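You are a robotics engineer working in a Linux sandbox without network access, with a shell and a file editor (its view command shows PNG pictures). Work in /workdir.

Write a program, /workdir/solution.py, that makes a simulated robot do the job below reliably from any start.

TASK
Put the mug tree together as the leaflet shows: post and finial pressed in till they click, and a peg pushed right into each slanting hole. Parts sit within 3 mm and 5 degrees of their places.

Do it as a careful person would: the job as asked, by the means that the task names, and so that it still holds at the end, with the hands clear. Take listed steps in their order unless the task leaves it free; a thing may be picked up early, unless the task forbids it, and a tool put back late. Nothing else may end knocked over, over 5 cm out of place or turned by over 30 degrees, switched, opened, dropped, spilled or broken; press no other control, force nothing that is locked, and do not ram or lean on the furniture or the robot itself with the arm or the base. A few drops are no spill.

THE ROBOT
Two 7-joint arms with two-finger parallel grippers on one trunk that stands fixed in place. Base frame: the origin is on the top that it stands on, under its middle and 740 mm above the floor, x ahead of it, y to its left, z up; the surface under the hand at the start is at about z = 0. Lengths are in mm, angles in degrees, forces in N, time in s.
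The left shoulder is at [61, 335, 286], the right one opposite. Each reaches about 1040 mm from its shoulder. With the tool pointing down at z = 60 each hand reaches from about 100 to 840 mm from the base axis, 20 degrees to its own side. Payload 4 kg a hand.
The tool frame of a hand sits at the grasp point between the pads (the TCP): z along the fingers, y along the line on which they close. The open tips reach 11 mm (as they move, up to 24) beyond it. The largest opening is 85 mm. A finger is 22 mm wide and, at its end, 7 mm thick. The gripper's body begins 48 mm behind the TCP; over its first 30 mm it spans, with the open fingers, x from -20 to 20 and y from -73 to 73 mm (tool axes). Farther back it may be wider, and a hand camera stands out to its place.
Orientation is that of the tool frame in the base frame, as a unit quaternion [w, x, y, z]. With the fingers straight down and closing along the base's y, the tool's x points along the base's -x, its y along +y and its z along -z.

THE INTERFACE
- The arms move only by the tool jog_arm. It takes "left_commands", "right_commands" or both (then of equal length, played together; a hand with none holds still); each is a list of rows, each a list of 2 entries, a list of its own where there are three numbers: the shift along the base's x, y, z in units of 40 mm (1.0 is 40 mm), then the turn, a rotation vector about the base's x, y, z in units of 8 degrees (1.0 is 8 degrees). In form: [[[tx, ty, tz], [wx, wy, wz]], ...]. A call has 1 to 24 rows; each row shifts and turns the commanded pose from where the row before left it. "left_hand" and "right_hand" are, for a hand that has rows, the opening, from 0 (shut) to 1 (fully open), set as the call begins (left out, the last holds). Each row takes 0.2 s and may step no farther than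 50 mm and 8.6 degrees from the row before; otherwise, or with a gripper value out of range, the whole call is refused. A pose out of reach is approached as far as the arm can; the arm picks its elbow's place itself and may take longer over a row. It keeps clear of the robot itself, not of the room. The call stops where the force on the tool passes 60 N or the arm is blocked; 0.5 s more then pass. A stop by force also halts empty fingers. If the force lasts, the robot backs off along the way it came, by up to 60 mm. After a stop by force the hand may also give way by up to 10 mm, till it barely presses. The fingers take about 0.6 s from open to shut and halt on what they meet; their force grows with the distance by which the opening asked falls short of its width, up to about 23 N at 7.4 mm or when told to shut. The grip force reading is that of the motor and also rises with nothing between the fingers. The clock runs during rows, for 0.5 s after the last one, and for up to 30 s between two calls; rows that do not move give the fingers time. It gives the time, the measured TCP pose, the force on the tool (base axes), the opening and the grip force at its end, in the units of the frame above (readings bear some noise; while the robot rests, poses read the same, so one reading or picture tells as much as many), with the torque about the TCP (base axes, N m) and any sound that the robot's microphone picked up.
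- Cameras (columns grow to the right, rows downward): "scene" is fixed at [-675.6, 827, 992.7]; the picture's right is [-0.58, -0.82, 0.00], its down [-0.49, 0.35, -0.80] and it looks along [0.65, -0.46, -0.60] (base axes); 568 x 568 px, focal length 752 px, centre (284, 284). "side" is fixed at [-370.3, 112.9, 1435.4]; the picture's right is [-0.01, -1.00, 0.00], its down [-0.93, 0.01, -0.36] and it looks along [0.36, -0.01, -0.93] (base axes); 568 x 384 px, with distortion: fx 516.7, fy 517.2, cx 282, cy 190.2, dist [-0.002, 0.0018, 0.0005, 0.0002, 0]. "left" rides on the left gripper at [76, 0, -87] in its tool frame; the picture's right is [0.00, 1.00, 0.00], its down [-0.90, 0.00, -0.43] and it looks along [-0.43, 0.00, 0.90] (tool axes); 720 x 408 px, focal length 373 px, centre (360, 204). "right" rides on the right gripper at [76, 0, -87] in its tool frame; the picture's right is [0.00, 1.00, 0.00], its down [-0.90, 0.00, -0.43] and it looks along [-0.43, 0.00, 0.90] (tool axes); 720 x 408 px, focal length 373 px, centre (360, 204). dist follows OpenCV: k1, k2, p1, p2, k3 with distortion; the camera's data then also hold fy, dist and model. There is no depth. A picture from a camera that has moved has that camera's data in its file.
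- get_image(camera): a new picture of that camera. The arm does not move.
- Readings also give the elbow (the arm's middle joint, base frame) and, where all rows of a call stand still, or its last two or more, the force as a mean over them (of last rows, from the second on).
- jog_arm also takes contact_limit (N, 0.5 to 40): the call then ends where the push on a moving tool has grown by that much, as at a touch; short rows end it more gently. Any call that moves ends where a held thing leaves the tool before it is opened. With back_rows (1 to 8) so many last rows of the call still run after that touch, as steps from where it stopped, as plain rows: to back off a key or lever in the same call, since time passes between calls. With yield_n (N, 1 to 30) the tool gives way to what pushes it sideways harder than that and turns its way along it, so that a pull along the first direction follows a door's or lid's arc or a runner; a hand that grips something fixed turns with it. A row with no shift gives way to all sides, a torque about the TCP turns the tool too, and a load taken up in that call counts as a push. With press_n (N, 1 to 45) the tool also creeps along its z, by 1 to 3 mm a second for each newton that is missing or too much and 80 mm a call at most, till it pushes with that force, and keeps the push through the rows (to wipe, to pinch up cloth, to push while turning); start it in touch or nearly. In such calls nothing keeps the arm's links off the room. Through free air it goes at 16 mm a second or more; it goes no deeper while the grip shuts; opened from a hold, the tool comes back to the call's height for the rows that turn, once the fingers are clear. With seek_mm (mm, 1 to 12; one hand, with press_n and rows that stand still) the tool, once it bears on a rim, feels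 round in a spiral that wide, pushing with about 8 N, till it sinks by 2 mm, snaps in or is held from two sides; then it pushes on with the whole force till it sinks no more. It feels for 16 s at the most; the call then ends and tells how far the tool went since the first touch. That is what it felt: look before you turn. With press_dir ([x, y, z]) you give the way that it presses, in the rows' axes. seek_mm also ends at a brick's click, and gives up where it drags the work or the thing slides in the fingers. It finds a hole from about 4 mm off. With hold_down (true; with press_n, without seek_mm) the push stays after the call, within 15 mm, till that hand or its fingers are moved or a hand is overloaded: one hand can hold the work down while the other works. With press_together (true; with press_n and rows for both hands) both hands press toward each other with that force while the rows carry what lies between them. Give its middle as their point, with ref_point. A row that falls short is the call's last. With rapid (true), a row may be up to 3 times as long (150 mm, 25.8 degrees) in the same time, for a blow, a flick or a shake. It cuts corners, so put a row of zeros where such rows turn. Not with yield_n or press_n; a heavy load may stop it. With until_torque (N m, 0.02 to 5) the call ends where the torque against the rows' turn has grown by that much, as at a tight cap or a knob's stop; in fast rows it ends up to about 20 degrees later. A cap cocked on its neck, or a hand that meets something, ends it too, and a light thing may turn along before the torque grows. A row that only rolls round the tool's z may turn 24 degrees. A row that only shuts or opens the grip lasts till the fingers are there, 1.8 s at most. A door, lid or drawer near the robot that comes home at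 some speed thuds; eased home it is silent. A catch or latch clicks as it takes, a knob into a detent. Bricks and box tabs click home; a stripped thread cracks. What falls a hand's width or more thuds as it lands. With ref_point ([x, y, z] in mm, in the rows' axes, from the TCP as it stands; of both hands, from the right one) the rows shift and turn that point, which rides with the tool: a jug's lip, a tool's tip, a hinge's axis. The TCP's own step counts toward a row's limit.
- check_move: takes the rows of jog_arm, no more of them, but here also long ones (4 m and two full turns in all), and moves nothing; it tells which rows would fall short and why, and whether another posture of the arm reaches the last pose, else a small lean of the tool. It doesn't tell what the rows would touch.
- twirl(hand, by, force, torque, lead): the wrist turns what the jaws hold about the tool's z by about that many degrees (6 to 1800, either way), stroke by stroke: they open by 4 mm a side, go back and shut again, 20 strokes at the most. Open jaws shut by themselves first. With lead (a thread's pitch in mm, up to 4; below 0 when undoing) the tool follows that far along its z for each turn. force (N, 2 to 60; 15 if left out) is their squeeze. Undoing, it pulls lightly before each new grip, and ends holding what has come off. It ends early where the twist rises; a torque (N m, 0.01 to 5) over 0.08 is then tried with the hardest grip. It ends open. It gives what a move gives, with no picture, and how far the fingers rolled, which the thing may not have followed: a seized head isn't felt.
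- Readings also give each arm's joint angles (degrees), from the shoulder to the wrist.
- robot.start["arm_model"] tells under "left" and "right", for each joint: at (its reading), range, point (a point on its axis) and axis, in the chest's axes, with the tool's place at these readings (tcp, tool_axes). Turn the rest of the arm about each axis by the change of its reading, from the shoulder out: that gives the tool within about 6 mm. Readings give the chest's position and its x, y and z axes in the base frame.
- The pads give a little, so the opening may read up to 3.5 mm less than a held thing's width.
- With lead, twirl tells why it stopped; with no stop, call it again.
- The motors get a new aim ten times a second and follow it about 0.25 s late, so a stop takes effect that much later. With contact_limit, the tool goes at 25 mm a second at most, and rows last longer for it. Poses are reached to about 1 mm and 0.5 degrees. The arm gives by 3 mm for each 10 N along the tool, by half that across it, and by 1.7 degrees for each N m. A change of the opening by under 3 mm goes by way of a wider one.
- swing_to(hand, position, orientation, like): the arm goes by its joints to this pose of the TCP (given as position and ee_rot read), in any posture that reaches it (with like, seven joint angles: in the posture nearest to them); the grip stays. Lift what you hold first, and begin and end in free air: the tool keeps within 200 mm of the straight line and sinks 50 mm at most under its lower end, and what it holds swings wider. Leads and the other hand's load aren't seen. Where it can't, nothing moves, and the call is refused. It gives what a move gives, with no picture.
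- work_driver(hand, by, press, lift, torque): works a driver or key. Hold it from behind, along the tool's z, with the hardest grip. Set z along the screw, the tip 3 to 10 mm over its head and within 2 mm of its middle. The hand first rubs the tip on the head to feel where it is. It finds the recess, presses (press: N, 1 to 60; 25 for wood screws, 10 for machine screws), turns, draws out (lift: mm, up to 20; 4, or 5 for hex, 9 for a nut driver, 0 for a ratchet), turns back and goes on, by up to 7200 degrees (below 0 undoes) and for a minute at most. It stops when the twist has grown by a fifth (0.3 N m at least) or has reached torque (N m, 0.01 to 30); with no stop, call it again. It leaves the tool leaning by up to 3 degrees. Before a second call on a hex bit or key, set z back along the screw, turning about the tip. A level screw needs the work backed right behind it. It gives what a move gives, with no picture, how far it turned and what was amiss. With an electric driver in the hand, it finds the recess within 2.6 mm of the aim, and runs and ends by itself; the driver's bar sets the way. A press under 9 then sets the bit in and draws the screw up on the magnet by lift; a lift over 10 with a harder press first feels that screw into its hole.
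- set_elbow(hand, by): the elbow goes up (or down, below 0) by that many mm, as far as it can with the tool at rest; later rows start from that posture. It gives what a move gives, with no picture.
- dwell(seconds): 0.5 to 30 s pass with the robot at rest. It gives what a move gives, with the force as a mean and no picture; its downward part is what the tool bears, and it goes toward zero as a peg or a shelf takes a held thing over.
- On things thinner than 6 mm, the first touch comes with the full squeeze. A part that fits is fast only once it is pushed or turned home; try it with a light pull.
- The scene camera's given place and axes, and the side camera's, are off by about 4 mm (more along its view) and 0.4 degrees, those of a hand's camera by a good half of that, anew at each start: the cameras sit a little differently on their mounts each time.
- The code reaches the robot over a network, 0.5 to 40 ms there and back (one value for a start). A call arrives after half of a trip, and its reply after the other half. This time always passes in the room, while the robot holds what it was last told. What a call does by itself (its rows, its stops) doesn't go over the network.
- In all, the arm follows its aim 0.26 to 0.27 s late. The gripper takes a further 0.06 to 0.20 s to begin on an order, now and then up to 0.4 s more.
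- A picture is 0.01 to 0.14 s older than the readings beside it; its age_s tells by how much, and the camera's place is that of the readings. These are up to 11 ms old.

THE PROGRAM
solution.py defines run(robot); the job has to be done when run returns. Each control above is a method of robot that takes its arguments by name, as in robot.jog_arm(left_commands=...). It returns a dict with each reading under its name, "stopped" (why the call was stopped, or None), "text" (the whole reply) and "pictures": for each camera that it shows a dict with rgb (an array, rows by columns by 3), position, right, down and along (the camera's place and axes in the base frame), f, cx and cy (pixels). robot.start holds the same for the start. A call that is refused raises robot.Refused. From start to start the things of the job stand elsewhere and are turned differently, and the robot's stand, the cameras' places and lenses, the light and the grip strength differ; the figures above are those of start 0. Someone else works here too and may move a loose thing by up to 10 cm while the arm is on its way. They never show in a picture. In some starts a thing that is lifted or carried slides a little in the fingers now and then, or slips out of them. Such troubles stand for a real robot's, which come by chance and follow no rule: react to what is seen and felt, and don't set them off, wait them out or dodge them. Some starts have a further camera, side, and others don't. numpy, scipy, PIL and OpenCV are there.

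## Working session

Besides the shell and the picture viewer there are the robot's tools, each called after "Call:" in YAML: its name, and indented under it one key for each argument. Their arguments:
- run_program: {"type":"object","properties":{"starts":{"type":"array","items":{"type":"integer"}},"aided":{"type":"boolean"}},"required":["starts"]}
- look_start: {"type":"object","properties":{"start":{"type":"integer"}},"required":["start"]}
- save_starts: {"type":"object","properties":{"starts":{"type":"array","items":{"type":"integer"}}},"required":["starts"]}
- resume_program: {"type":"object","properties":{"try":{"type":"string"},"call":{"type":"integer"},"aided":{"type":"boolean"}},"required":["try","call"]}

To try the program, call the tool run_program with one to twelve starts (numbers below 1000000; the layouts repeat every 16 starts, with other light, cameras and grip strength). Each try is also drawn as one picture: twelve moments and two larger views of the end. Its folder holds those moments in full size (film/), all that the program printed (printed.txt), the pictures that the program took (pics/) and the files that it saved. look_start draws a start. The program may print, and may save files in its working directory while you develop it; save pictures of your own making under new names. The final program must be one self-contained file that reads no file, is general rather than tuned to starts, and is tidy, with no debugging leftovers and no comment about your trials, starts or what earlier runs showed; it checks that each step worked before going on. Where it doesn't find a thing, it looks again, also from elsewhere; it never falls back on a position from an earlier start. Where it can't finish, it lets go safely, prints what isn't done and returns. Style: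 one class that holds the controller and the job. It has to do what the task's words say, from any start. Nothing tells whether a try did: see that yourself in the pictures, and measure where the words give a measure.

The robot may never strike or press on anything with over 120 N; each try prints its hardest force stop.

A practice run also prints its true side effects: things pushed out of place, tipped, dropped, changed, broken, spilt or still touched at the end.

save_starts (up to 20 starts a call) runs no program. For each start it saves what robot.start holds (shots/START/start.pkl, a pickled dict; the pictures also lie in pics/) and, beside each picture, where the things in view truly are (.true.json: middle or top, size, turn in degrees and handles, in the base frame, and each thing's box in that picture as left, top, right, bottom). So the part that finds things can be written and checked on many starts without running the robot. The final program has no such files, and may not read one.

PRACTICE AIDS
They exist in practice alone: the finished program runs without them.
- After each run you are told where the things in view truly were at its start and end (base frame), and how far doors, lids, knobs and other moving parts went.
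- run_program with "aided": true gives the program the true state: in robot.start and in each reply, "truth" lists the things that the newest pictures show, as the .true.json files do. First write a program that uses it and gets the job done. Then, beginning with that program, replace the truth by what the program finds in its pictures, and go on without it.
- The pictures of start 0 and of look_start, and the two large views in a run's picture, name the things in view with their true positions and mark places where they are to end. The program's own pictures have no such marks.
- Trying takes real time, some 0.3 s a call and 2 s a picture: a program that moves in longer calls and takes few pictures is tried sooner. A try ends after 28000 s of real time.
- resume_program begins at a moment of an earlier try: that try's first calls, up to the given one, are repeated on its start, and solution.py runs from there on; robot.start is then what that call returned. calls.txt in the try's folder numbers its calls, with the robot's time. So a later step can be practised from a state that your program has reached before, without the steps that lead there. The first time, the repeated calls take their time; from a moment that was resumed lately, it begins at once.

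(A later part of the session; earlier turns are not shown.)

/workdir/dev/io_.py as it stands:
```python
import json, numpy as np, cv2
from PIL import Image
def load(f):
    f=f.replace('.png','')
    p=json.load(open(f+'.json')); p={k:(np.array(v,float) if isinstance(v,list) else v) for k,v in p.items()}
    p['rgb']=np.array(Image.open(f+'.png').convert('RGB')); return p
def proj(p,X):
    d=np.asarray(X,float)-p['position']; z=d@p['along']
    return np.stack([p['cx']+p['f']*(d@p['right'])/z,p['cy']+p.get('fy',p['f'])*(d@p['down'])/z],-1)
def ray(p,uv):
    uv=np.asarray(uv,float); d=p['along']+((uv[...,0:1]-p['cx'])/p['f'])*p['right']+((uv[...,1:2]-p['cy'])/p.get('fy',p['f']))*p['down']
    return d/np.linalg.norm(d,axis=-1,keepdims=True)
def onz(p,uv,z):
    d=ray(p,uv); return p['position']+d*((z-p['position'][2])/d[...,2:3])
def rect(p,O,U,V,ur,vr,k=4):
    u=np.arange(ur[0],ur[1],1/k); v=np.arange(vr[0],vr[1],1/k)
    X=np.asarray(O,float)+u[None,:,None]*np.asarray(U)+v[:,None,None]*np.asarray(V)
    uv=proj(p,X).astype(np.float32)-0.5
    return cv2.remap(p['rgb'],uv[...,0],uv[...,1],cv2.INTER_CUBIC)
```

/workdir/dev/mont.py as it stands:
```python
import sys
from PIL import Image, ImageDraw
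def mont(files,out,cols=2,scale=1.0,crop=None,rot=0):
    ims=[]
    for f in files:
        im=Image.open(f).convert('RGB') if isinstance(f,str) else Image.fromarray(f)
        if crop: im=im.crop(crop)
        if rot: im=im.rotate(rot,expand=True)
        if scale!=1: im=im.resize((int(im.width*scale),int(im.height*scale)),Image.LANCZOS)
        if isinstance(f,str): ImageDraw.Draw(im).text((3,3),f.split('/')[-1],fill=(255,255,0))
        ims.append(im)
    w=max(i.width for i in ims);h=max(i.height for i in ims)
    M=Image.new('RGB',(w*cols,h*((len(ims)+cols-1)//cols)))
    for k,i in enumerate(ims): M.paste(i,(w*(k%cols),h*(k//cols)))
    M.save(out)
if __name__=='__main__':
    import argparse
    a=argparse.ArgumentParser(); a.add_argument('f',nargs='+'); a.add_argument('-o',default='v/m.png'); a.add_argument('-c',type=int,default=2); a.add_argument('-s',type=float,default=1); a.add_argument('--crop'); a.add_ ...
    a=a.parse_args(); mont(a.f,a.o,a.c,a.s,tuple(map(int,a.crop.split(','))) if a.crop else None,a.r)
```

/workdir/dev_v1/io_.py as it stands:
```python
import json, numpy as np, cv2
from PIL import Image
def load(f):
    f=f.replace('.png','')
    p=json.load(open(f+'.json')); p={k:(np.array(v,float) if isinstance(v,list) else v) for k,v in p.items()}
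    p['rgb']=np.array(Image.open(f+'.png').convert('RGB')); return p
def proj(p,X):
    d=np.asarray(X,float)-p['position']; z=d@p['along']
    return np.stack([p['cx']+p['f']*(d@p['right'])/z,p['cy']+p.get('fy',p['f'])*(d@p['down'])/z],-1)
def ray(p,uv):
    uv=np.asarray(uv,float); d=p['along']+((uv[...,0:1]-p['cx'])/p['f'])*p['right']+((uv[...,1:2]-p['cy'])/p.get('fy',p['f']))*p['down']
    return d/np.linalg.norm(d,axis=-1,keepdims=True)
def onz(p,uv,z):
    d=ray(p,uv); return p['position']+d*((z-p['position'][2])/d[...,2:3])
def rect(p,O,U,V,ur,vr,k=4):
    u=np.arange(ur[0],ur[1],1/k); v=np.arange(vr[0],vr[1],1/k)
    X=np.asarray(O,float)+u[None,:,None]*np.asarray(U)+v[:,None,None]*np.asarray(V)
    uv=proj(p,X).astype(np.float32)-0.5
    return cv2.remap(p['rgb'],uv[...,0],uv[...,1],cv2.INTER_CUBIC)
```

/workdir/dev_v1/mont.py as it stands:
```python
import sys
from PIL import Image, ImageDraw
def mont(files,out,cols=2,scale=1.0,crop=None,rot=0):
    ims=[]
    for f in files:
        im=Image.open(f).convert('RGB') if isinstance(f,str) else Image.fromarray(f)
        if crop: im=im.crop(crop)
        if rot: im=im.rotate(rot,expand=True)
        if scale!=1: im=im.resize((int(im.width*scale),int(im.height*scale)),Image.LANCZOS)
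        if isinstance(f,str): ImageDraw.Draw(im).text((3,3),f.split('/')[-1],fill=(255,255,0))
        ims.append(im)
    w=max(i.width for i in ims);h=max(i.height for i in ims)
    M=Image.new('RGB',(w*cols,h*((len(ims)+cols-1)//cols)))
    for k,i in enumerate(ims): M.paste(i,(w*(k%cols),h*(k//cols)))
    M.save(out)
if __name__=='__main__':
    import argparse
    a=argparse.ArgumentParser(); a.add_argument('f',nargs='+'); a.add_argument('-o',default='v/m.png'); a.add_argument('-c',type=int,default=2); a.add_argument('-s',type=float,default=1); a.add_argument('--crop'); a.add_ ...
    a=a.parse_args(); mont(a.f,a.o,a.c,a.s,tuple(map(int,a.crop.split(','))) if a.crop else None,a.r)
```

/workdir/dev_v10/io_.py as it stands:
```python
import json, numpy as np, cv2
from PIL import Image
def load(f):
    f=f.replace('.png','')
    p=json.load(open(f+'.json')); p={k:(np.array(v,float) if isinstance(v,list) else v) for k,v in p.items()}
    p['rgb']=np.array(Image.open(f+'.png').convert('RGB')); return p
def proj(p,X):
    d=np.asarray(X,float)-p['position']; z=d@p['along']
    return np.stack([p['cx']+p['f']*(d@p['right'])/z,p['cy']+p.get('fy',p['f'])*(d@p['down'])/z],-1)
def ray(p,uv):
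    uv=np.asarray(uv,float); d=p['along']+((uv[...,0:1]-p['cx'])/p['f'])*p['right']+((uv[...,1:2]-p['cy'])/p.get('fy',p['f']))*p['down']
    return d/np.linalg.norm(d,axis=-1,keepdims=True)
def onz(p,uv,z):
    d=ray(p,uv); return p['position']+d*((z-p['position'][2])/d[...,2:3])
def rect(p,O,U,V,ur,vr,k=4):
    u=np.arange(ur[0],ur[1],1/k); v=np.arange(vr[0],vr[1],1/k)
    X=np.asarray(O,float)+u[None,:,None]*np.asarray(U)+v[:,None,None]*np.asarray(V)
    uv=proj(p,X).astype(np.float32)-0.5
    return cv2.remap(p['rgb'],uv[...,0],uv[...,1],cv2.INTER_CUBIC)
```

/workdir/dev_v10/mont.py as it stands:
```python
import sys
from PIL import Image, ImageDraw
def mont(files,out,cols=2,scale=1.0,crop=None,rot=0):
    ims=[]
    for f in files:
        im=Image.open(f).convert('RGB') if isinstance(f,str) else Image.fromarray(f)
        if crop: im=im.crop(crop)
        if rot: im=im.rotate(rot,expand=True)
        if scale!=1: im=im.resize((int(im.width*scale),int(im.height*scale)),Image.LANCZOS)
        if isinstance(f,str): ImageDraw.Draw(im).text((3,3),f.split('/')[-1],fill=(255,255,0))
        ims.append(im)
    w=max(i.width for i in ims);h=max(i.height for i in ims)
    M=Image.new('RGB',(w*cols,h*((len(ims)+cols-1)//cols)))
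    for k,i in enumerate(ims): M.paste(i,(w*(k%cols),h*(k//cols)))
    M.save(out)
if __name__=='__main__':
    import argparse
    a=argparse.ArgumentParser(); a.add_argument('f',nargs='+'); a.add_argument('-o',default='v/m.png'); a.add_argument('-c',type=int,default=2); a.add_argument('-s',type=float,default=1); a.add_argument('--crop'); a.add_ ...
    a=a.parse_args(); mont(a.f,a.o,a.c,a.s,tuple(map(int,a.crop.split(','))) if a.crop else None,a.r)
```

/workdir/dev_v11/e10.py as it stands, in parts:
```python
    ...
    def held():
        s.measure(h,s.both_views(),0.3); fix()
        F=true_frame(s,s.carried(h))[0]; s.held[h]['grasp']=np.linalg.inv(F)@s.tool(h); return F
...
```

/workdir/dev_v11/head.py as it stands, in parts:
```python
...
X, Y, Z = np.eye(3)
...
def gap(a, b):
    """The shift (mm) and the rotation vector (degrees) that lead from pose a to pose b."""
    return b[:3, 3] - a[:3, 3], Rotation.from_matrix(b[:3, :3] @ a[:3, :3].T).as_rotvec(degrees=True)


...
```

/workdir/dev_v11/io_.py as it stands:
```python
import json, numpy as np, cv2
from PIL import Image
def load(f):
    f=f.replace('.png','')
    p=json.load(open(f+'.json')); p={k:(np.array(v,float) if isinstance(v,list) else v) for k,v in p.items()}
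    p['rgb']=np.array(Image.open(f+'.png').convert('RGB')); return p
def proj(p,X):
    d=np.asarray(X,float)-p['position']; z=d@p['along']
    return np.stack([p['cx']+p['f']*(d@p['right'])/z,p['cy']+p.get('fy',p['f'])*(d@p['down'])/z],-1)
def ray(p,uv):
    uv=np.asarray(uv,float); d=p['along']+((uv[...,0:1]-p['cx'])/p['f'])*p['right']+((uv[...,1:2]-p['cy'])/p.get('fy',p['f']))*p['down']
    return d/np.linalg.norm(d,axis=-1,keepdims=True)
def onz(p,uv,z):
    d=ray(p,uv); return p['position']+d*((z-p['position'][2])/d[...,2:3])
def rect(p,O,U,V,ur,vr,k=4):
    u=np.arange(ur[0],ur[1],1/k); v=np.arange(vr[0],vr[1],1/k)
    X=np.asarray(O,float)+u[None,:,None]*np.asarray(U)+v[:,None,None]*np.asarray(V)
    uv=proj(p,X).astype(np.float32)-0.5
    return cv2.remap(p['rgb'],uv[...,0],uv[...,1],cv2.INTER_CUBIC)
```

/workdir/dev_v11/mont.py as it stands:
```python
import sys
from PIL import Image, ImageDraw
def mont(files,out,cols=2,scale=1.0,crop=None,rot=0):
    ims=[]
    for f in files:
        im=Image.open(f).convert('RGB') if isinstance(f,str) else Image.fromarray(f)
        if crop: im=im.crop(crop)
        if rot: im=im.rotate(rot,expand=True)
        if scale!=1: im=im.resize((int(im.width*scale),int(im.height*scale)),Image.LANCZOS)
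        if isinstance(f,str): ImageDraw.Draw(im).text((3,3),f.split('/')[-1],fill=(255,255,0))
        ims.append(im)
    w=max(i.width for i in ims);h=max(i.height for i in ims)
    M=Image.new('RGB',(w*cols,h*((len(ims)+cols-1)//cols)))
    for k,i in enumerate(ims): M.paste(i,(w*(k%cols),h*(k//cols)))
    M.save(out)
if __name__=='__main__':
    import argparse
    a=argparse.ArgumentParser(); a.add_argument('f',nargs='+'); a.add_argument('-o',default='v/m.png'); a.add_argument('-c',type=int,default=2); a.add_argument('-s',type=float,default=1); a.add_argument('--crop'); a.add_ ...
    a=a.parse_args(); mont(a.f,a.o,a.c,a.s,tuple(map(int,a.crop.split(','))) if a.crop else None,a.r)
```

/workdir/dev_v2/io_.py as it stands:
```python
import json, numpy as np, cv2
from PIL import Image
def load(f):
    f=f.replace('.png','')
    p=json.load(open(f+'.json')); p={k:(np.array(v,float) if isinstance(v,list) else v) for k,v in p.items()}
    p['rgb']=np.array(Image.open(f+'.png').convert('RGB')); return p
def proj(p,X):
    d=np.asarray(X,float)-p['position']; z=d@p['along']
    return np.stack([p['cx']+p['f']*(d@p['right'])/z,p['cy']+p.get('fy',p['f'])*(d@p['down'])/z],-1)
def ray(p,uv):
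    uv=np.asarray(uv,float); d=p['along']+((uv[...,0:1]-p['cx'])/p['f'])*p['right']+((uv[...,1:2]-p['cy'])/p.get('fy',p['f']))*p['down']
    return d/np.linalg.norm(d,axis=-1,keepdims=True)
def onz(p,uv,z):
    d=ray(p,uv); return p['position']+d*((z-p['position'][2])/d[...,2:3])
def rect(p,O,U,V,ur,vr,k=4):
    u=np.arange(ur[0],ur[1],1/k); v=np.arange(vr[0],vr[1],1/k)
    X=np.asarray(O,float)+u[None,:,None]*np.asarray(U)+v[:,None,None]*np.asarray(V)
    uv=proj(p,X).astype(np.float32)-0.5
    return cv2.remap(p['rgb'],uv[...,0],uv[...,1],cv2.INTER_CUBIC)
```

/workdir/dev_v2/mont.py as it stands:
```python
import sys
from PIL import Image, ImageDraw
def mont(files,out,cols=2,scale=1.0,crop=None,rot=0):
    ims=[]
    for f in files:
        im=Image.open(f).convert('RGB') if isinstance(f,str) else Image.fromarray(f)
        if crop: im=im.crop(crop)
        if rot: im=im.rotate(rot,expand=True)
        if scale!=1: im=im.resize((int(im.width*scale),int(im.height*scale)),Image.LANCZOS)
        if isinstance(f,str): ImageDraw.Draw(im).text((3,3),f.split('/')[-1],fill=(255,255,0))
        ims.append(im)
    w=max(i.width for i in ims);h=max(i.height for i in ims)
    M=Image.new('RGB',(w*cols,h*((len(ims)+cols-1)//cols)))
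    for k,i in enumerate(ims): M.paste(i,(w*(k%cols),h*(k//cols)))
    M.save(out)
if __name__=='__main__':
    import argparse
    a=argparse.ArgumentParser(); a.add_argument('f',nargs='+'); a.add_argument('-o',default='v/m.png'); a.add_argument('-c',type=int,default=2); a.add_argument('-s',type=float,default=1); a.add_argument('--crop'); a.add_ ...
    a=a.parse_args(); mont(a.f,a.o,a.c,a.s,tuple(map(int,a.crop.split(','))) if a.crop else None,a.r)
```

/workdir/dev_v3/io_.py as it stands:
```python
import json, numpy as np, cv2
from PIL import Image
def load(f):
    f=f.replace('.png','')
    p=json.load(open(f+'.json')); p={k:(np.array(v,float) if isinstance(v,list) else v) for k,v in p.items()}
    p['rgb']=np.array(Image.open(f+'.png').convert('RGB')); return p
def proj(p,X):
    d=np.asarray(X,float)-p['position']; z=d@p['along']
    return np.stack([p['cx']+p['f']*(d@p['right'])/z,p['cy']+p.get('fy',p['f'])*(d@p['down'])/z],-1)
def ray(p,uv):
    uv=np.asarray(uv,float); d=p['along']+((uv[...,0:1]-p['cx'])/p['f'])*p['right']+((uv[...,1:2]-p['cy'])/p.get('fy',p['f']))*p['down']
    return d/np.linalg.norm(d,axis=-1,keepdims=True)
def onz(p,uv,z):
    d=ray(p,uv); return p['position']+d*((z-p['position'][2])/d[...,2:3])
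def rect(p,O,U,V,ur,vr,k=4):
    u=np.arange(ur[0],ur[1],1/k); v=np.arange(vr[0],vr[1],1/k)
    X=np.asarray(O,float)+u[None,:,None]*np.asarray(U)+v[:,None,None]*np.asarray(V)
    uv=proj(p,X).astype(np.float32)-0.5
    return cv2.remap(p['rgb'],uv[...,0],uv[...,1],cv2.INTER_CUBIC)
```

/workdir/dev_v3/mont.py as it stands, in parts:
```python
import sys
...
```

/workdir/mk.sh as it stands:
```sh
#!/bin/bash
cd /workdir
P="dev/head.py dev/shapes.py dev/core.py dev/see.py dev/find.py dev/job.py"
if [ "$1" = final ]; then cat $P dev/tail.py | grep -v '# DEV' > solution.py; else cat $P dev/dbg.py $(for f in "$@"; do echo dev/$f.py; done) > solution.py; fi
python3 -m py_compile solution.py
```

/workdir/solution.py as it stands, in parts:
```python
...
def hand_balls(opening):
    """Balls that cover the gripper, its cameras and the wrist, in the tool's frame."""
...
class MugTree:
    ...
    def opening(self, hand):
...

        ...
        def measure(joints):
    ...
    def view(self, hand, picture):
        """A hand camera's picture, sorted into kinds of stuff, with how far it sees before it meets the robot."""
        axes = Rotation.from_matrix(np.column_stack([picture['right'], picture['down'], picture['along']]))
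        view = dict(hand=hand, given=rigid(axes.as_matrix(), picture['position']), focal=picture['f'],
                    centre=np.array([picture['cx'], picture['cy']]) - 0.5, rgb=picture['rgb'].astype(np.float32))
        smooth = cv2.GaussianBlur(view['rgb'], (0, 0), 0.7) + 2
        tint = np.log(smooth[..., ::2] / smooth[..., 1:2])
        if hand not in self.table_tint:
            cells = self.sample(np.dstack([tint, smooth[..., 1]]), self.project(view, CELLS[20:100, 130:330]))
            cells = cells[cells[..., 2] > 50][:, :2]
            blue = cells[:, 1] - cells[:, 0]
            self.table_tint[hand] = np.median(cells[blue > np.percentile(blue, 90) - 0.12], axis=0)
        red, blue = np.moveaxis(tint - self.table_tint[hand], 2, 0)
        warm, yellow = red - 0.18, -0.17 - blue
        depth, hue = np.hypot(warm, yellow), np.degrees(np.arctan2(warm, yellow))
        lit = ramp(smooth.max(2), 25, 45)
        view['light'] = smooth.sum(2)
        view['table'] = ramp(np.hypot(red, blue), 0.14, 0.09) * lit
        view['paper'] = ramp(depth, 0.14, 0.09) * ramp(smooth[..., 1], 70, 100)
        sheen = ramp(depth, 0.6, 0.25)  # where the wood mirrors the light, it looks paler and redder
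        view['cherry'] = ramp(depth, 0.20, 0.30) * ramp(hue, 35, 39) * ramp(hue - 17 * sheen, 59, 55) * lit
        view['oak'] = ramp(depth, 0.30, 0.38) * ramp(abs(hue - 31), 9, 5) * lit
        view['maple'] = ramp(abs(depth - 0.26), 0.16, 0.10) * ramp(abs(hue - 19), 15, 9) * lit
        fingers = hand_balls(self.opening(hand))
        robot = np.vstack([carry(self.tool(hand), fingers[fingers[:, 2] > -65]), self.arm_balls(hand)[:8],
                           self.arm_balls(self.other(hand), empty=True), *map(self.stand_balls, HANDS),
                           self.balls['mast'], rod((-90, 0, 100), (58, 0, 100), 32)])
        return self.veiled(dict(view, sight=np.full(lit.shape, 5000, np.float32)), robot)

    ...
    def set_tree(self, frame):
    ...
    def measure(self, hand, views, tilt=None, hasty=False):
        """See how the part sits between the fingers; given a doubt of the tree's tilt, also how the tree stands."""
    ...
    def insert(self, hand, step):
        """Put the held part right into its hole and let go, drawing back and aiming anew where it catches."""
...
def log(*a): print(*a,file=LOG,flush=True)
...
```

Call:
resume_program:
  try: "048_start30000"
  call: 389
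  aided: true

```text
start 30000: the program crashed; ended at 648 s after 0 calls; force stops 0; side effects: none; picture: runs/053_start30000/film.png
truly, at the start (base frame, mm): mug tree foot middle [175.0, 17.0, 11.0], turned 95.0 degrees; maple peg middle [3.0, 221.0, 45.0], turned -81.0 degrees; maple peg middle [11.0, 167.0, 45.0], turned -81.0 degrees; maple peg middle [57.0, 229.0, 45.0], turned -81.0 degrees; maple peg middle [65.0, 176.0, 45.0], turned -81.0 degrees; maple peg middle [111.0, 238.0, 45.0], turned -81.0 degrees; maple peg middle [120.0, 184.0, 45.0], turned -81.0 degrees; mug tree post middle [232.0, -262.0, 120.0], turned 161.0 degrees; maple finial middle [0.0, -144.0, 24.0], turned -46.0 degrees; leaflet middle [447.0, 570.0, 133.0], turned -90.0 degrees; leaflet middle [427.0, -17.0, 133.0], turned -83.0 degrees; purple pen blank middle [255.0, 720.0, 44.0], turned -90.0 degrees; right peg board middle [183.0, 420.0, 20.0], turned -90.0 degrees; post board middle [128.0, -130.0, 9.0], turned -90.0 degrees; left peg board middle [183.0, 720.0, 20.0], turned -90.0 degrees; nylon washer middle [111.0, 420.0, 29.0], turned -90.0 degrees
truly, at the end (base frame, mm): mug tree foot middle [178.0, 18.0, 11.0], turned 96.0 degrees; maple peg middle [213.0, -7.0, 219.0], turned 72.0 degrees; maple peg middle [175.0, -25.0, 165.0], turned 38.0 degrees; maple peg middle [143.0, 42.0, 219.0], turned -83.0 degrees; maple peg middle [182.0, 60.0, 165.0], turned -171.0 degrees; maple peg middle [140.0, -1.0, 111.0], turned -48.0 degrees; maple peg middle [217.0, 36.0, 111.0], turned -153.0 degrees; mug tree post middle [178.0, 18.0, 126.0], turned -154.0 degrees; maple finial middle [1.0, -238.0, 14.0], turned -4.0 degrees; yellow pen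 blank middle [255.0, 420.0, 40.0], turned -90.0 degrees; leaflet middle [447.0, 570.0, 133.0], turned -90.0 degrees; end bushing middle [207.0, 420.0, 27.0], turned -90.0 degrees; black spacer middle [159.0, 420.0, 25.0], turned -90.0 degrees; nylon washer middle [111.0, 420.0, 29.0], turned -90.0 degrees; right peg board middle [183.0, 420.0, 20.0], turned -90.0 degrees; purple pen blank middle [255.0, 720.0, 44.0], turned -90.0 degrees
s_main
  File "<frozen runpy>", line 88, in _run_code
          ~~~~~~~~~~~~~~^^^^^^^^^^^^^^^
  File "<frozen runpy>", line 294, in run_path
  File "<frozen runpy>", line 98, in _run_module_code
  File "<frozen runpy>", line 88, in _run_code
  File "solution.py", line 1604, in <module>
    ARM={"left": {"at": [10.22, 25.87, 50.84, 86.08, -20.26, 77.66, -137.86], "range": [[-175.0, 175.0], [-126.0, 126.0], [-175.0, 175.0], [2.0, 145.0], [-175.0, 175.0], [-117.0, 117.0], [-175.0, 175.0]], "point": [[60.0, 330.0, -128.3], [61.0, 335.3, 0.0], [152.4, 325.3, 189.3], [246.4, 304.2, 376.5], [401.1, 436.1, 329.9], [478.0, 505.3, 307.3], [478.1, 505.3, 139.8]], "axis": [[0.0, 0.0, -1.0], [0.1775, 0.9841, 0.0], [0.4293, -0.0774, 0.8998], [-0.5745, 0.7454, 0.3383], [0.7246, 0.6553, -0.2133], [-0.6707, 0.7417, -0.0001], [0.0004, 0.0003, -1.0]], "slides": [false, false, false, false, false, false, false], "tcp": [478.2, 505.3, -2.2], "tool_axes": [[-1.0, 0.0003, -0.0004], [0.0003, 1.0, 0.0003], [0.0004, 0.0003, -1.0]]}, "right": {"at": [52.33, 25.63, 2.67, 69.37, -1.25, 84.98, 130.14], "range": [[-175.0, 175.0], [-126.0, 126.0], [-175.0, 175.0], [2.0, 145.0], [-175.0, 175.0], [-117.0, 117.0], [-175.0, 175.0]], "point": [[60.0, -330.0, -128.3], [64.3, -333.3, 0.0], [124.9, -265.1, 189.7], [175.6, -189.0, 379.3], [304.7, -26.3, 361.1], [372.7, 54.5, 351.9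], [372.4, 54.9, 184.4]], "axis": [[0.0, 0.0, 1.0], [-0.7916, 0.6111, 0.0], [-0.2643, -0.3424, -0.9016], [-0.765, 0.6437, -0.0202], [-0.6427, -0.7612, 0.0868], [-0.764, 0.6453, 0.0016], [0.0008, -0.0015, 1.0]], "slides": [false, false, false, false, false, false, false], "tcp": [372.3, 55.1, 42.4], "tool_axes": [[-1.0, 0.0008, 0.0008], [0.0008, 1.0, 0.0015], [-0.0008, 0.0015, -1.0]]}}
                                                                                                                                                                                                                                                                                                                                                                                                                                                                                                                                                                                         ^^^^^
NameError: name 'false' is not defined. Did you mean: 'False'?
```

```bash
cd /workdir && sed -n 44,80p runs/049_start30002/log.txt | cut -c1-220; python3 dev/mont.py runs/049_start30002/fit00[4-5].jpg runs/049_start30002/fit048.jpg -c 1 -o /tmp/m.png
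```

```text
    42 swing r t=86.8 [268.7, -228.3, 254.2] F [-0.4, 0.0, 0.4] o 58.0 q [24, -7, -1, 123, 0, 64, 125]  
  fit2 [44] post [ 268.6 -228.4    0.8] el 89.7 az -99.6 yaw 150.0 share 0.98/162 d [-0.66 -0.98 -0.11  0.24 -0.02  0.  ] err [-0.5 -1.1  0.8] 0 -71.0
    45 jog_a r right_hand=0.68 t=88.6 [268.0, -229.9, 253.7] F [0.4, -0.6, 0.2] o 58.0 q [24, -7, -1, 123, 0, 64, 125]  
    46 jog_a r contact_limit=8.00 t=91.4 [267.8, -228.5, 198.9] F [0.0, -0.4, -0.2] o 58.0 q [24, -2, -1, 131, 0, 51, 124]  
    47 jog_a r right_hand=0.00 t=93.1 [268.2, -228.8, 199.1] F [0.8, -0.2, 0.0] o 38.0 q [24, -2, -1, 131, -1, 51, 125]  
    48 jog_a r t=94.6 [269.3, -229.0, 223.5] F [0.4, 0.1, -1.1] o 38.0 q [24, -4, -1, 127, -1, 57, 126]  
    49 jog_a r t=96.0 [268.1, -228.5, 268.9] F [-0.8, -0.1, -1.8] o 38.0 q [24, -8, -1, 121, -1, 67, 125]  
  fit3 [51] post [ 269.9 -229.1   69.5] el 89.6 az -137.2 yaw 149.9 share 0.90/137 d [-0.93 -0.54  1.13 -0.04 -5.19  0.02] err [-0.8 -0.7 -0.6] 0 -71.0
> offer right post call 51 t=97.0
  best right put in the post [1.15 1.19 1.23] 12 12
    52 swing r t=99.9 [170.9, 42.0, 251.2] F [0.5, -0.6, -1.9] o 38.0 q [72, 14, -1, 101, 0, 65, 122]  
  best left watch from the side [2.19 2.27 2.61] 280 1792
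    55 swing l t=104.1 [256.6, 186.0, 223.6] F [0.4, 0.3, 0.5] o 85.3 q [-10, 22, 4, 126, -38, 78, -23]  
    56 swing l t=105.7 [236.6, 152.7, 142.8] F [-0.6, 0.3, -0.1] o 85.3 q [-7, 34, 0, 134, -46, 61, -12]  
  fit4 [54, 58] post [173.6  45.6  53.7] el 88.2 az -110.0 yaw -165.0 share 0.72/334 d [ 0.71 -0.95 -1.31 -1.3   0.01  0.02] err [0.3 0.1 1.6] 0 -26.0
  fit4 [54, 58] foot [172.7  40.4  -0.2] el 90.0 az 17.1 yaw -0.0 share 0.79/187 d [ 0.59 -0.36 -0.17 -0.01  0.04 -0.01] err [ 0.7  0.4 -0.2] 0 -71.0
  tip [ 0.88  5.16 31.84] lean [-0.65 -1.7 ] tree tilt [0.04 0.01]
    59 jog_a r contact_limit=6.00 t=108.5 [172.7, 42.7, 224.9] F [0.7, -0.2, -0.7] o 38.0 q [71, 17, -2, 102, 0, 63, 122]  
  fit5 [61, 62] post [173.5  42.   28.6] el 89.5 az -119.4 yaw -164.6 share 0.65/359 d [ 0.69 -0.67 -1.29 -0.31  0.44 -0.02] err [1.  0.1 2.6] 2 -26.0
  fit5 [61, 62] foot [172.7  40.3  -0.1] el 90.0 az 11.3 yaw -0.0 share 0.71/191 d [ 0.04 -0.07 -0.14 -0.01  0.03 -0.01] err [ 0.7  0.3 -0.1] 0 -71.0
  fit6 [61, 62] post [173.5  41.9  28.4] el 89.6 az -116.4 yaw -164.9 share 0.64/360 d [ 3.03 -0.53 -2.58 -0.5  -0.24  0.01] err [1.  0.  2.4] 2 -26.0
  fit6 [61, 62] foot [172.7  40.3  -0.1] el 90.0 az 8.9 yaw -0.0 share 0.71/190 d [ 0.09 -0.09 -0.15 -0.    0.03 -0.01] err [ 0.8  0.3 -0.1] 0 -71.0
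  fit7 [61, 62] post [173.3  41.9  28.4] el 89.7 az -118.1 yaw -164.8 share 0.65/356 d [-0.01 -1.34 -2.43 -2.35 -0.14  0.05] err [1.  0.3 2.4] 2 -26.0
  fit7 [61, 62] foot [172.7  40.5  -0.1] el 90.0 az 12.9 yaw -0.0 share 0.71/191 d [ 0.04  0.08 -0.14 -0.01  0.03 -0.01] err [ 0.7  0.5 -0.1] 0 -71.0
  fit8 [61, 62] post [172.8  41.5  26.5] el 89.9 az -52.8 yaw -165.0 share 0.57/358 d [ 0.89 -1.38 -6.54 -1.38 -1.31  0.08] err [1.  0.3 0.5] 2 -26.0
  fit8 [61, 62] foot [172.7  40.5  -0.2] el 90.0 az 12.0 yaw -0.0 share 0.71/190 d [ 0.04  0.1  -0.16 -0.01  0.03 -0.01] err [ 0.7  0.5 -0.2] 0 -71.0
  fit9 [61, 62] post [173.5  41.9  28.9] el 89.5 az -123.2 yaw -163.6 share 0.64/346 d [ 0.16 -0.93  4.45 -3.28 -2.06  0.02] err [1.  0.1 2.9] 2 -26.0
  fit9 [61, 62] foot [172.7  40.4  -0.1] el 90.0 az 11.3 yaw -0.0 share 0.71/192 d [ 0.03 -0.03 -0.11 -0.01  0.03 -0.01] err [ 0.7  0.4 -0.1] 0 -71.0
  fit10 [61, 62] post [171.9  40.3  17.7] el 89.4 az 34.2 yaw -165.2 share 0.32/367 d [-0.9  -1.14 -4.5  -1.19 -0.09  0.08] err [ 0.8 -0.  -8.3] 2 -26.0
  fit10 [61, 62] foot [172.6  40.4  -0.1] el 90.0 az 10.7 yaw -0.0 share 0.71/190 d [-0.05 -0.01 -0.14 -0.01  0.04 -0.01] err [ 0.6  0.4 -0.1] 0 -71.0
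  fit11 [61, 62] post [173.2  41.6  38.2] el 89.8 az -118.5 yaw -164.5 share 0.38/338 d [ 0.14 -1.35  1.38 -0.78  1.52  0.02] err [ 0.9  0.1 12.2] 2 -26.0
  fit11 [61, 62] foot [172.6  40.4  -0.1] el 90.0 az 13.9 yaw -0.0 share 0.71/190 d [-0.01  0.02 -0.12 -0.01  0.03 -0.01] err [ 0.6  0.4 -0.1] 0 -71.0
  fit12 [61, 62] post [171.7  40.   17.3] el 89.2 az 41.1 yaw -168.1 share 0.34/363 d [ 3.   -1.54 -6.43 -1.45 -1.94  0.13] err [ 1.   0.1 -8.7] 2 -26.0
  fit12 [61, 62] foot [172.8  40.6  -0.1] el 90.0 az 7.3 yaw -0.0 share 0.69/189 d [ 0.11  0.19 -0.15 -0.    0.04 -0.01] err [ 0.8  0.6 -0.1] 0 -71.0
  fit13 [61, 62] post [170.4  36.7   3.2] el 88.3 az 59.1 yaw -166.1 share 0.23/405 d [ 1.76 -0.86 -3.31 -3.53 -4.2   0.07] err [  0.2  -1.3 -22.8] 2 -26.0
  fit13 [61, 62] foot [172.7  40.4  -0.1] el 90.0 az 12.5 yaw -0.0 share 0.71/192 d [ 0.05 -0.03 -0.13 -0.01  0.03 -0.01] err [ 0.7  0.4 -0.1] 0 -71.0
  tip [0.63 1.4  6.5 ] lean [-0.19 -0.3 ] tree tilt [0.03 0.01]
```

View /tmp/m.png

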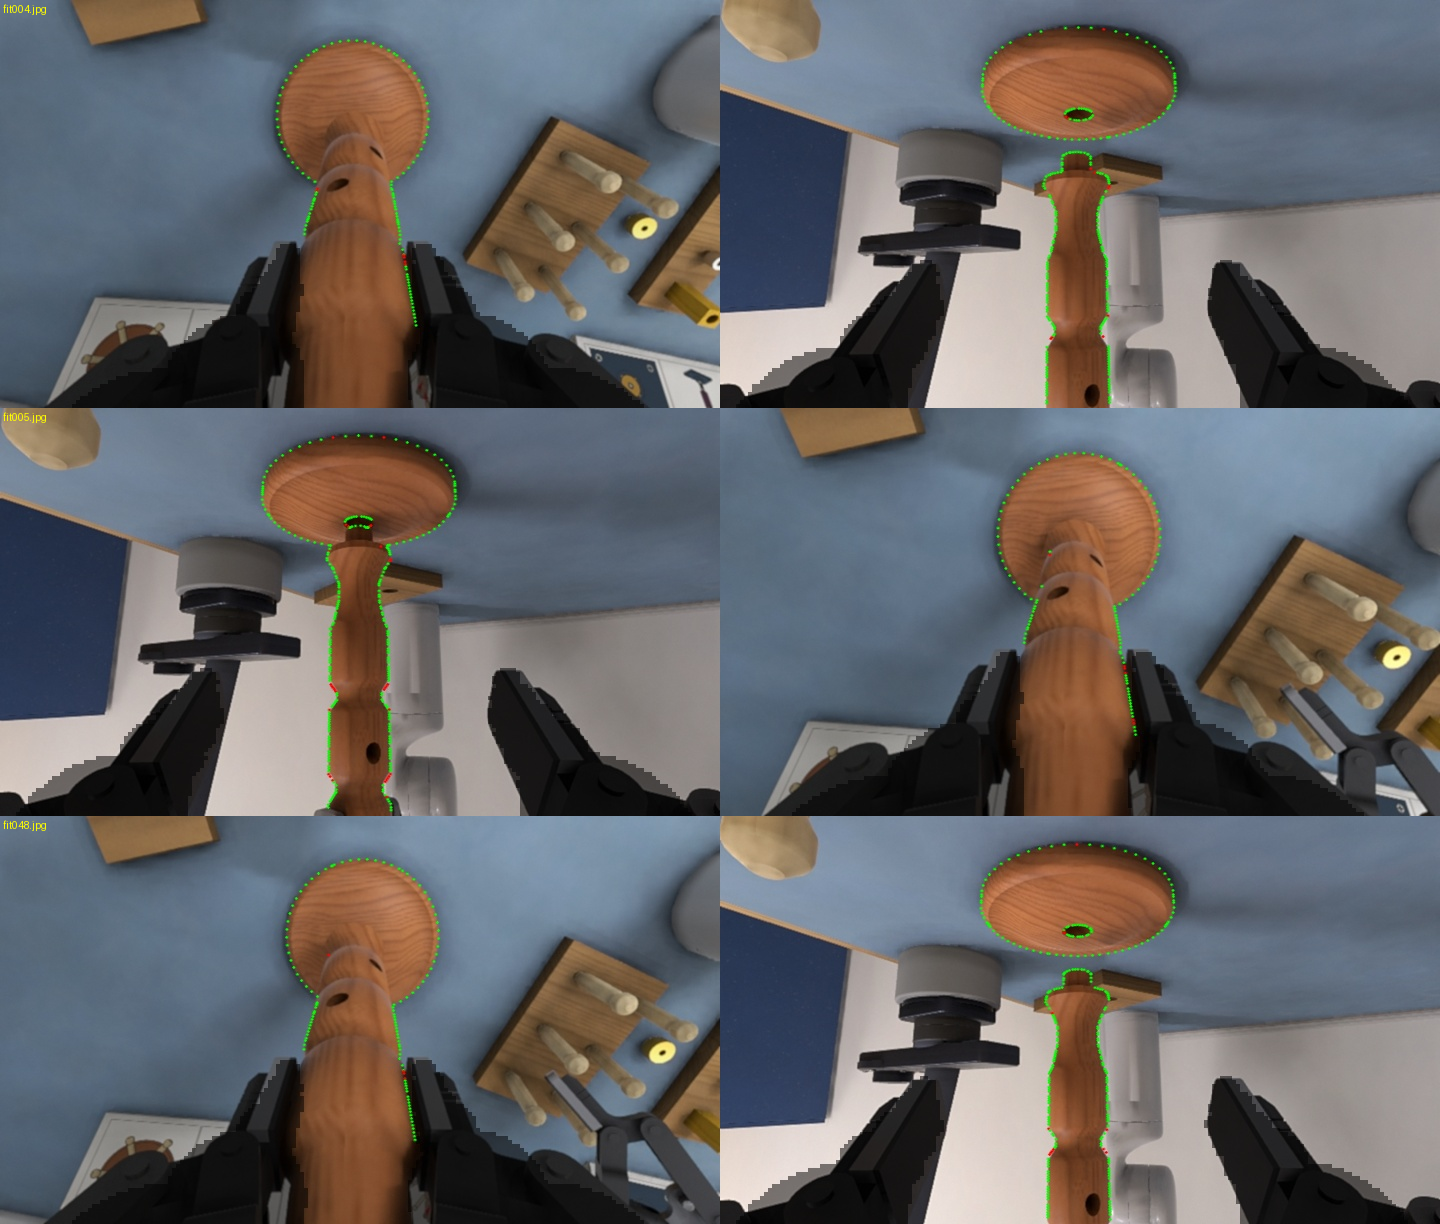

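```bash
cd /workdir && sed -i 's/false/False/g' dev/x1.py && ./mk.sh x1
```

```text
(no output)
```

Call:
resume_program:
  try: "048_start30000"
  call: 389
  aided: true

```text
start 30000: the program ran to its end; ended at 653 s after 2 calls; force stops 0; side effects: none; picture: runs/054_start30000/film.png
truly, at the start (base frame, mm): mug tree foot middle [175.0, 17.0, 11.0], turned 95.0 degrees; maple peg middle [3.0, 221.0, 45.0], turned -81.0 degrees; maple peg middle [11.0, 167.0, 45.0], turned -81.0 degrees; maple peg middle [57.0, 229.0, 45.0], turned -81.0 degrees; maple peg middle [65.0, 176.0, 45.0], turned -81.0 degrees; maple peg middle [111.0, 238.0, 45.0], turned -81.0 degrees; maple peg middle [120.0, 184.0, 45.0], turned -81.0 degrees; mug tree post middle [232.0, -262.0, 120.0], turned 161.0 degrees; maple finial middle [0.0, -144.0, 24.0], turned -46.0 degrees; leaflet middle [447.0, 570.0, 133.0], turned -90.0 degrees; leaflet middle [427.0, -17.0, 133.0], turned -83.0 degrees; purple pen blank middle [255.0, 720.0, 44.0], turned -90.0 degrees; right peg board middle [183.0, 420.0, 20.0], turned -90.0 degrees; post board middle [128.0, -130.0, 9.0], turned -90.0 degrees; left peg board middle [183.0, 720.0, 20.0], turned -90.0 degrees; nylon washer middle [111.0, 420.0, 29.0], turned -90.0 degrees
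truly, at the end (base frame, mm): mug tree foot middle [178.0, 18.0, 11.0], turned 96.0 degrees; maple peg middle [213.0, -7.0, 219.0], turned 72.0 degrees; maple peg middle [175.0, -25.0, 165.0], turned 38.0 degrees; maple peg middle [143.0, 42.0, 219.0], turned -83.0 degrees; maple peg middle [182.0, 60.0, 165.0], turned -171.0 degrees; maple peg middle [140.0, -1.0, 111.0], turned -48.0 degrees; maple peg middle [217.0, 36.0, 111.0], turned -153.0 degrees; mug tree post middle [178.0, 18.0, 126.0], turned -154.0 degrees; maple finial middle [1.0, -238.0, 14.0], turned -4.0 degrees; post board middle [128.0, -130.0, 9.0], turned -90.0 degrees; dowel board middle [60.0, 202.0, 9.0], turned -80.0 degrees
True 653.3 [ 66.8  34.6 -47.2 103.9  47.8  41.7 130.4]
```

```bash
cd /workdir && cp final_v12.py solution.py && cat > dev/t78.py <<'EOF'
"""replay measure() of the held post with variants; prints the post's axis and centre in the tool frame"""
import sys,glob,pickle,json,os,numpy as np,cv2,gzip,re,copy
sys.path.insert(0,'/workdir/dev')
from io_ import load
np.set_printoptions(precision=1, suppress=True, linewidth=200, sign='+')
def build(src):
    g={}; exec(compile(src,'src','exec'),g); return g
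exec(open('/workdir/dev/var.py').read())
G=[build(v) for v in VAR]
def looks(d):
    f=open(d+'/looks.pkl','rb')
    while 1:
        try: yield pickle.load(f)
        except Exception: return
def run(d):
    start=int(d.split('start')[1]); Ls={L['n']:L for L in looks(d)}
    pics=[p for p in glob.glob(d+'/pics/*.png') if p.endswith(('left.png','right.png'))]
    NN=np.array([int(os.path.basename(p).split('_')[0]) for p in pics])
    P=dict(zip(sorted(Ls),[pics[k] for k in np.argsort(NN) if NN[k]>0])); log=open(d+'/log.txt').read()
    pairs=sorted({(int(a),int(b)) for a,b in re.findall(r'\[(\d+), (\d+)\] foot',log)})[:2]
    out=[]; res=[]
    for g in G:
        class R: pass
        R.start=pickle.load(open(f'/workdir/shots/{start%16}/start.pkl','rb')); s=g['MugTree'](R); o=''; r=[]
        def view(n): s.now=Ls[n]['now']; return s.view(Ls[n]['hand'],load(P[n]))
        for pr in pairs:
            L=Ls[pr[1]]; s.__dict__.update(copy.deepcopy(L['state']))
            if not s.held: s.held={h:dict(shape=g[a.upper()],grasp=Gr,taken=Gr) for h,(a,Gr) in L['held'].items()}
            vs=[view(n) for n in pr]; s.set_tree(s.tree); h,=s.held
            try: s.measure(h,vs,0.1,hasty=True)
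            except RuntimeError as e: o+=' X'
            F=np.linalg.inv(s.held[h]['grasp']); c=F[:3,3]-F[:3,2]*(F[:3,3]@F[:3,2])
            r.append([np.degrees(F[1,2]),c[1],*F[:3,3]])
            o+=f" | lean {np.degrees(F[1,2]):+.2f} y {c[1]:+.1f} tip {F[:3,3]}"
        out.append(o); res.append(r)
    if '-v' in sys.argv: print(d[5:],*out,sep='\n  ',flush=True)
    return res
if __name__=='__main__':
    from multiprocessing import Pool
    ds=[d for a in sys.argv[1:] for d in sorted(glob.glob('runs/'+a))]
    R=np.array(Pool(2).map(run,ds,1)); np.set_printoptions(precision=2,sign='-')
    for k in range(len(G)):
        print(k,'lean rms/max',np.sqrt((R[:,k,:,0]**2).mean()).round(2),abs(R[:,k,:,0]).max().round(2),'tip y',np.sqrt((R[:,k,:,3]**2).mean()).round(2),abs(R[:,k,:,3]).max().round(2),'far-near',np.sqrt(((R[:,k,0,2:]-R[:,k,1,2:])**2).mean(0)),abs(R[:,k,0,2:]-R[:,k,1,2:]).max(0))
EOF
cat > dev/var.py <<'EOF'
v11,v12=(open(f'/workdir/final_v{k}.py').read() for k in (11,12))
def rep(s,a,b): assert a in s,a; return s.replace(a,b)
VAR=[v11,v12,rep(v12,"fingers = hand_balls(self.opening(hand))\n","fingers = hand_balls(self.opening(hand)) + (0, 0, 0, 1.5)\n")]
EOF
OMP_NUM_THREADS=1 python3 dev/t78.py -v '049_*' '047_start2000*'
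```

```text
049_start30000
   | lean -0.41 y -0.5 tip [ +51.    +1.  +189.6] | lean -0.50 y -0.7 tip [ +51.2   +1.1 +189.4]
   | lean -0.37 y -0.4 tip [ +50.9   +0.9 +189.7] | lean -0.47 y -0.5 tip [ +51.1   +1.1 +189.3]
   | lean -0.47 y -0.5 tip [ +51.    +1.1 +189.7] | lean -0.51 y -0.5 tip [ +51.1   +1.3 +189.4]
049_start30002
   | lean -1.08 y -1.9 tip [  -4.1   +1.8 +197.8] | lean -1.41 y -2.1 tip [  -4.8   +2.7 +197.4]
   | lean -1.32 y -2.0 tip [  -4.9   +2.6 +197.5] | lean -1.68 y -2.2 tip [  -6.    +3.5 +196.4]
   | lean -1.37 y -2.0 tip [  -5.    +2.7 +197.5] | lean -1.68 y -2.3 tip [  -5.9   +3.5 +196.5]
049_start30003
   | lean -0.17 y +0.7 tip [+76.4  +1.  +52.4] | lean +0.00 y +0.8 tip [+76.4  +0.8 +52. ]
   | lean +0.05 y +0.7 tip [+76.4  +0.6 +52.3] | lean +0.02 y +0.7 tip [+76.6  +0.7 +52.2]
   | lean +0.05 y +0.7 tip [+76.4  +0.6 +52.3] | lean +0.00 y +0.7 tip [+76.6  +0.7 +52.1]
049_start30008
   | lean -0.24 y -0.8 tip [ +51.7   +0.  +190.9] | lean -0.15 y -1.3 tip [ +51.2   -0.8 +190.9]
   | lean -0.09 y -0.7 tip [ +51.9   -0.4 +190.8] | lean -0.11 y -0.9 tip [ +51.    -0.5 +190.9]
   | lean -0.10 y -0.7 tip [ +51.9   -0.4 +190.8] | lean -0.11 y -0.9 tip [ +51.1   -0.5 +190.8]
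047_start20005
   | lean +0.24 y -0.1 tip [+68.5  -0.5 +59.2] | lean +0.03 y -0.3 tip [+68.8  -0.4 +59.4]
   | lean +0.19 y -0.3 tip [+68.5  -0.6 +59.2] | lean +0.06 y -0.4 tip [+68.8  -0.5 +59.4]
   | lean +0.18 y -0.4 tip [+68.4  -0.6 +59.2] | lean +0.07 y -0.4 tip [+68.8  -0.5 +59.4]
047_start20004
   | lean +0.22 y -0.2 tip [ +50.4   -1.  +190.7] | lean +0.22 y -0.4 tip [ +50.5   -1.1 +191.2]
   | lean +0.23 y -0.2 tip [ +50.5   -0.9 +190.6] | lean +0.23 y -0.3 tip [ +50.5   -1.1 +191. ]
   | lean +0.25 y -0.2 tip [ +50.5   -1.1 +190.6] | lean +0.28 y -0.3 tip [ +50.6   -1.3 +191. ]
047_start20007
   | lean +0.02 y -0.4 tip [ +51.4   -0.4 +191. ] | lean +0.02 y -0.2 tip [ +51.8   -0.3 +190.9]
   | lean +0.15 y -0.2 tip [ +51.2   -0.7 +190.8] | lean +0.10 y -0.3 tip [ +51.7   -0.6 +190.8]
   | lean +0.19 y -0.2 tip [ +51.4   -0.8 +190.8] | lean +0.06 y -0.3 tip [ +51.8   -0.5 +190.8]
047_start20006
   X | lean -0.13 y +0.2 tip [+100.5   +0.7 +175.3] X | lean -0.13 y +0.2 tip [+100.5   +0.7 +175.3]
   | lean +0.07 y +0.6 tip [+100.4   +0.3 +175.1] | lean -0.06 y -0.3 tip [ +81.    -0.1 +190.8]
   | lean +0.09 y +0.6 tip [+100.4   +0.3 +175.1] | lean -0.02 y -0.2 tip [ +80.9   -0.2 +190.9]
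047_start20009
   | lean -0.02 y -0.5 tip [+126.9   -0.4  +51.9] | lean +0.04 y -0.0 tip [+126.8   -0.1  +52.5]
   | lean -0.02 y -0.3 tip [+126.9   -0.3  +52. ] | lean +0.05 y +0.1 tip [+127.    -0.   +52.4]
   | lean -0.27 y -0.6 tip [+126.9   +0.1  +52. ] | lean -0.07 y -0.0 tip [+127.    +0.2  +52.4]
0 lean rms/max 0.46 1.41 tip y 1.03 2.72 far-near [0.34 0.43 0.32] [0.65 0.87 0.56]
1 lean rms/max 0.53 1.68 tip y 1.21 3.53 far-near [6.5  0.38 5.27] [19.43  0.96 15.74]
2 lean rms/max 0.55 1.68 tip y 1.25 3.52 far-near [6.51 0.34 5.28] [19.48  0.8  15.79]
```

```bash
cd /workdir && cat > dev/t79.py <<'EOF'
exec(open('dev/t70.py').read().split('rows=[]')[0])
np.set_printoptions(precision=2, suppress=True, linewidth=200,sign='+',floatmode='fixed')
vec=lambda m:np.concatenate([np.concatenate(S.gap(np.eye(4),m[h])) for h in S.HANDS])
E=[];Z=[];F=[]
for d in sorted(glob.glob('runs/04[34579]_start*')):
    seq=[]
    for L in looks(d):
        v=vec(L['state']['mount'])
        if v.any() and (not seq or abs(v-seq[-1][1]).max()>0): seq.append((L['n'],v,np.sqrt(np.diag(L['state']['mount_doubt']))))
    if '30002' in d:
        for n,v,sd in seq: print(n,v,'\n   ',sd)
    E.append(seq[0][1]-seq[-1][1]); Z.append(E[-1]/seq[0][2]); F.append(seq[-1][1])
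print('first-last rms',np.sqrt(np.mean(np.square(E),0)));print('max',np.abs(E).max(0)); print('z',np.sqrt(np.mean(np.square(Z),0))); print('final mean',np.mean(F,0),'\nsd',np.std(F,0))
EOF
python3 dev/t79.py
```

```text
44 [+0.89 +0.48 +0.22 -0.12 +0.18 +0.21 +0.50 -0.23 +0.61 -0.24 +0.50 -0.03] 
    [+0.56 +0.85 +0.48 +0.10 +0.08 +0.06 +0.62 +1.00 +0.65 +0.13 +0.08 +0.07]
159 [+0.81 +0.49 +0.03 -0.15 +0.20 +0.25 +0.47 -0.29 +0.53 -0.25 +0.51 -0.03] 
    [+0.55 +0.79 +0.44 +0.10 +0.08 +0.07 +0.66 +1.02 +0.69 +0.14 +0.09 +0.08]
294 [+0.62 +0.53 -0.05 -0.10 +0.23 +0.18 +1.00 +0.15 +0.81 -0.20 +0.45 +0.02] 
    [+0.55 +0.72 +0.41 +0.09 +0.08 +0.07 +0.59 +0.80 +0.47 +0.10 +0.08 +0.07]
348 [+0.60 +1.05 +0.08 -0.08 +0.26 +0.16 +1.21 +0.16 +0.97 -0.20 +0.41 -0.01] 
    [+0.56 +0.68 +0.40 +0.09 +0.08 +0.07 +0.56 +0.68 +0.43 +0.09 +0.07 +0.07]
378 [+0.42 +0.60 -0.21 -0.10 +0.25 +0.20 +1.33 -0.15 +1.02 -0.23 +0.41 -0.00] 
    [+0.56 +0.64 +0.40 +0.08 +0.08 +0.07 +0.53 +0.63 +0.42 +0.08 +0.08 +0.07]
426 [+0.32 +0.88 -0.20 -0.08 +0.27 +0.16 +1.54 -0.52 +0.92 -0.27 +0.38 -0.06] 
    [+0.58 +0.64 +0.42 +0.08 +0.08 +0.07 +0.54 +0.61 +0.42 +0.08 +0.07 +0.07]
466 [+0.26 +0.88 -0.20 -0.09 +0.28 +0.18 +1.55 -0.57 +0.90 -0.27 +0.38 -0.04] 
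    [+0.58 +0.51 +0.45 +0.10 +0.09 +0.08 +0.55 +0.51 +0.45 +0.09 +0.09 +0.08]
487 [+0.30 +1.07 -0.24 -0.10 +0.27 +0.18 +1.60 -0.71 +0.92 -0.25 +0.38 -0.02] 
    [+0.60 +0.51 +0.49 +0.10 +0.10 +0.09 +0.58 +0.51 +0.48 +0.10 +0.10 +0.09]
757 [-0.09 +0.71 +0.05 -0.18 +0.35 +0.22 +2.17 -0.46 +1.53 -0.25 +0.29 +0.03] 
    [+0.54 +0.52 +0.48 +0.10 +0.10 +0.08 +0.46 +0.47 +0.43 +0.10 +0.09 +0.08]
first-last rms [+0.63 +0.76 +0.61 +0.09 +0.07 +0.05 +0.69 +0.93 +0.55 +0.08 +0.06 +0.04]
max [+1.46 +1.83 +1.52 +0.23 +0.18 +0.17 +2.09 +3.15 +1.29 +0.19 +0.21 +0.11]
z [+0.84 +0.80 +1.12 +0.77 +0.78 +0.70 +0.95 +0.97 +0.90 +0.68 +0.68 +0.62]
final mean [-0.37 -0.05 -0.67 -0.04 +0.00 -0.01 +0.06 -0.52 -0.79 -0.11 +0.01 +0.01] 
sd [+1.28 +1.36 +2.68 +0.14 +0.15 +0.17 +1.18 +1.05 +2.26 +0.14 +0.14 +0.12]
```

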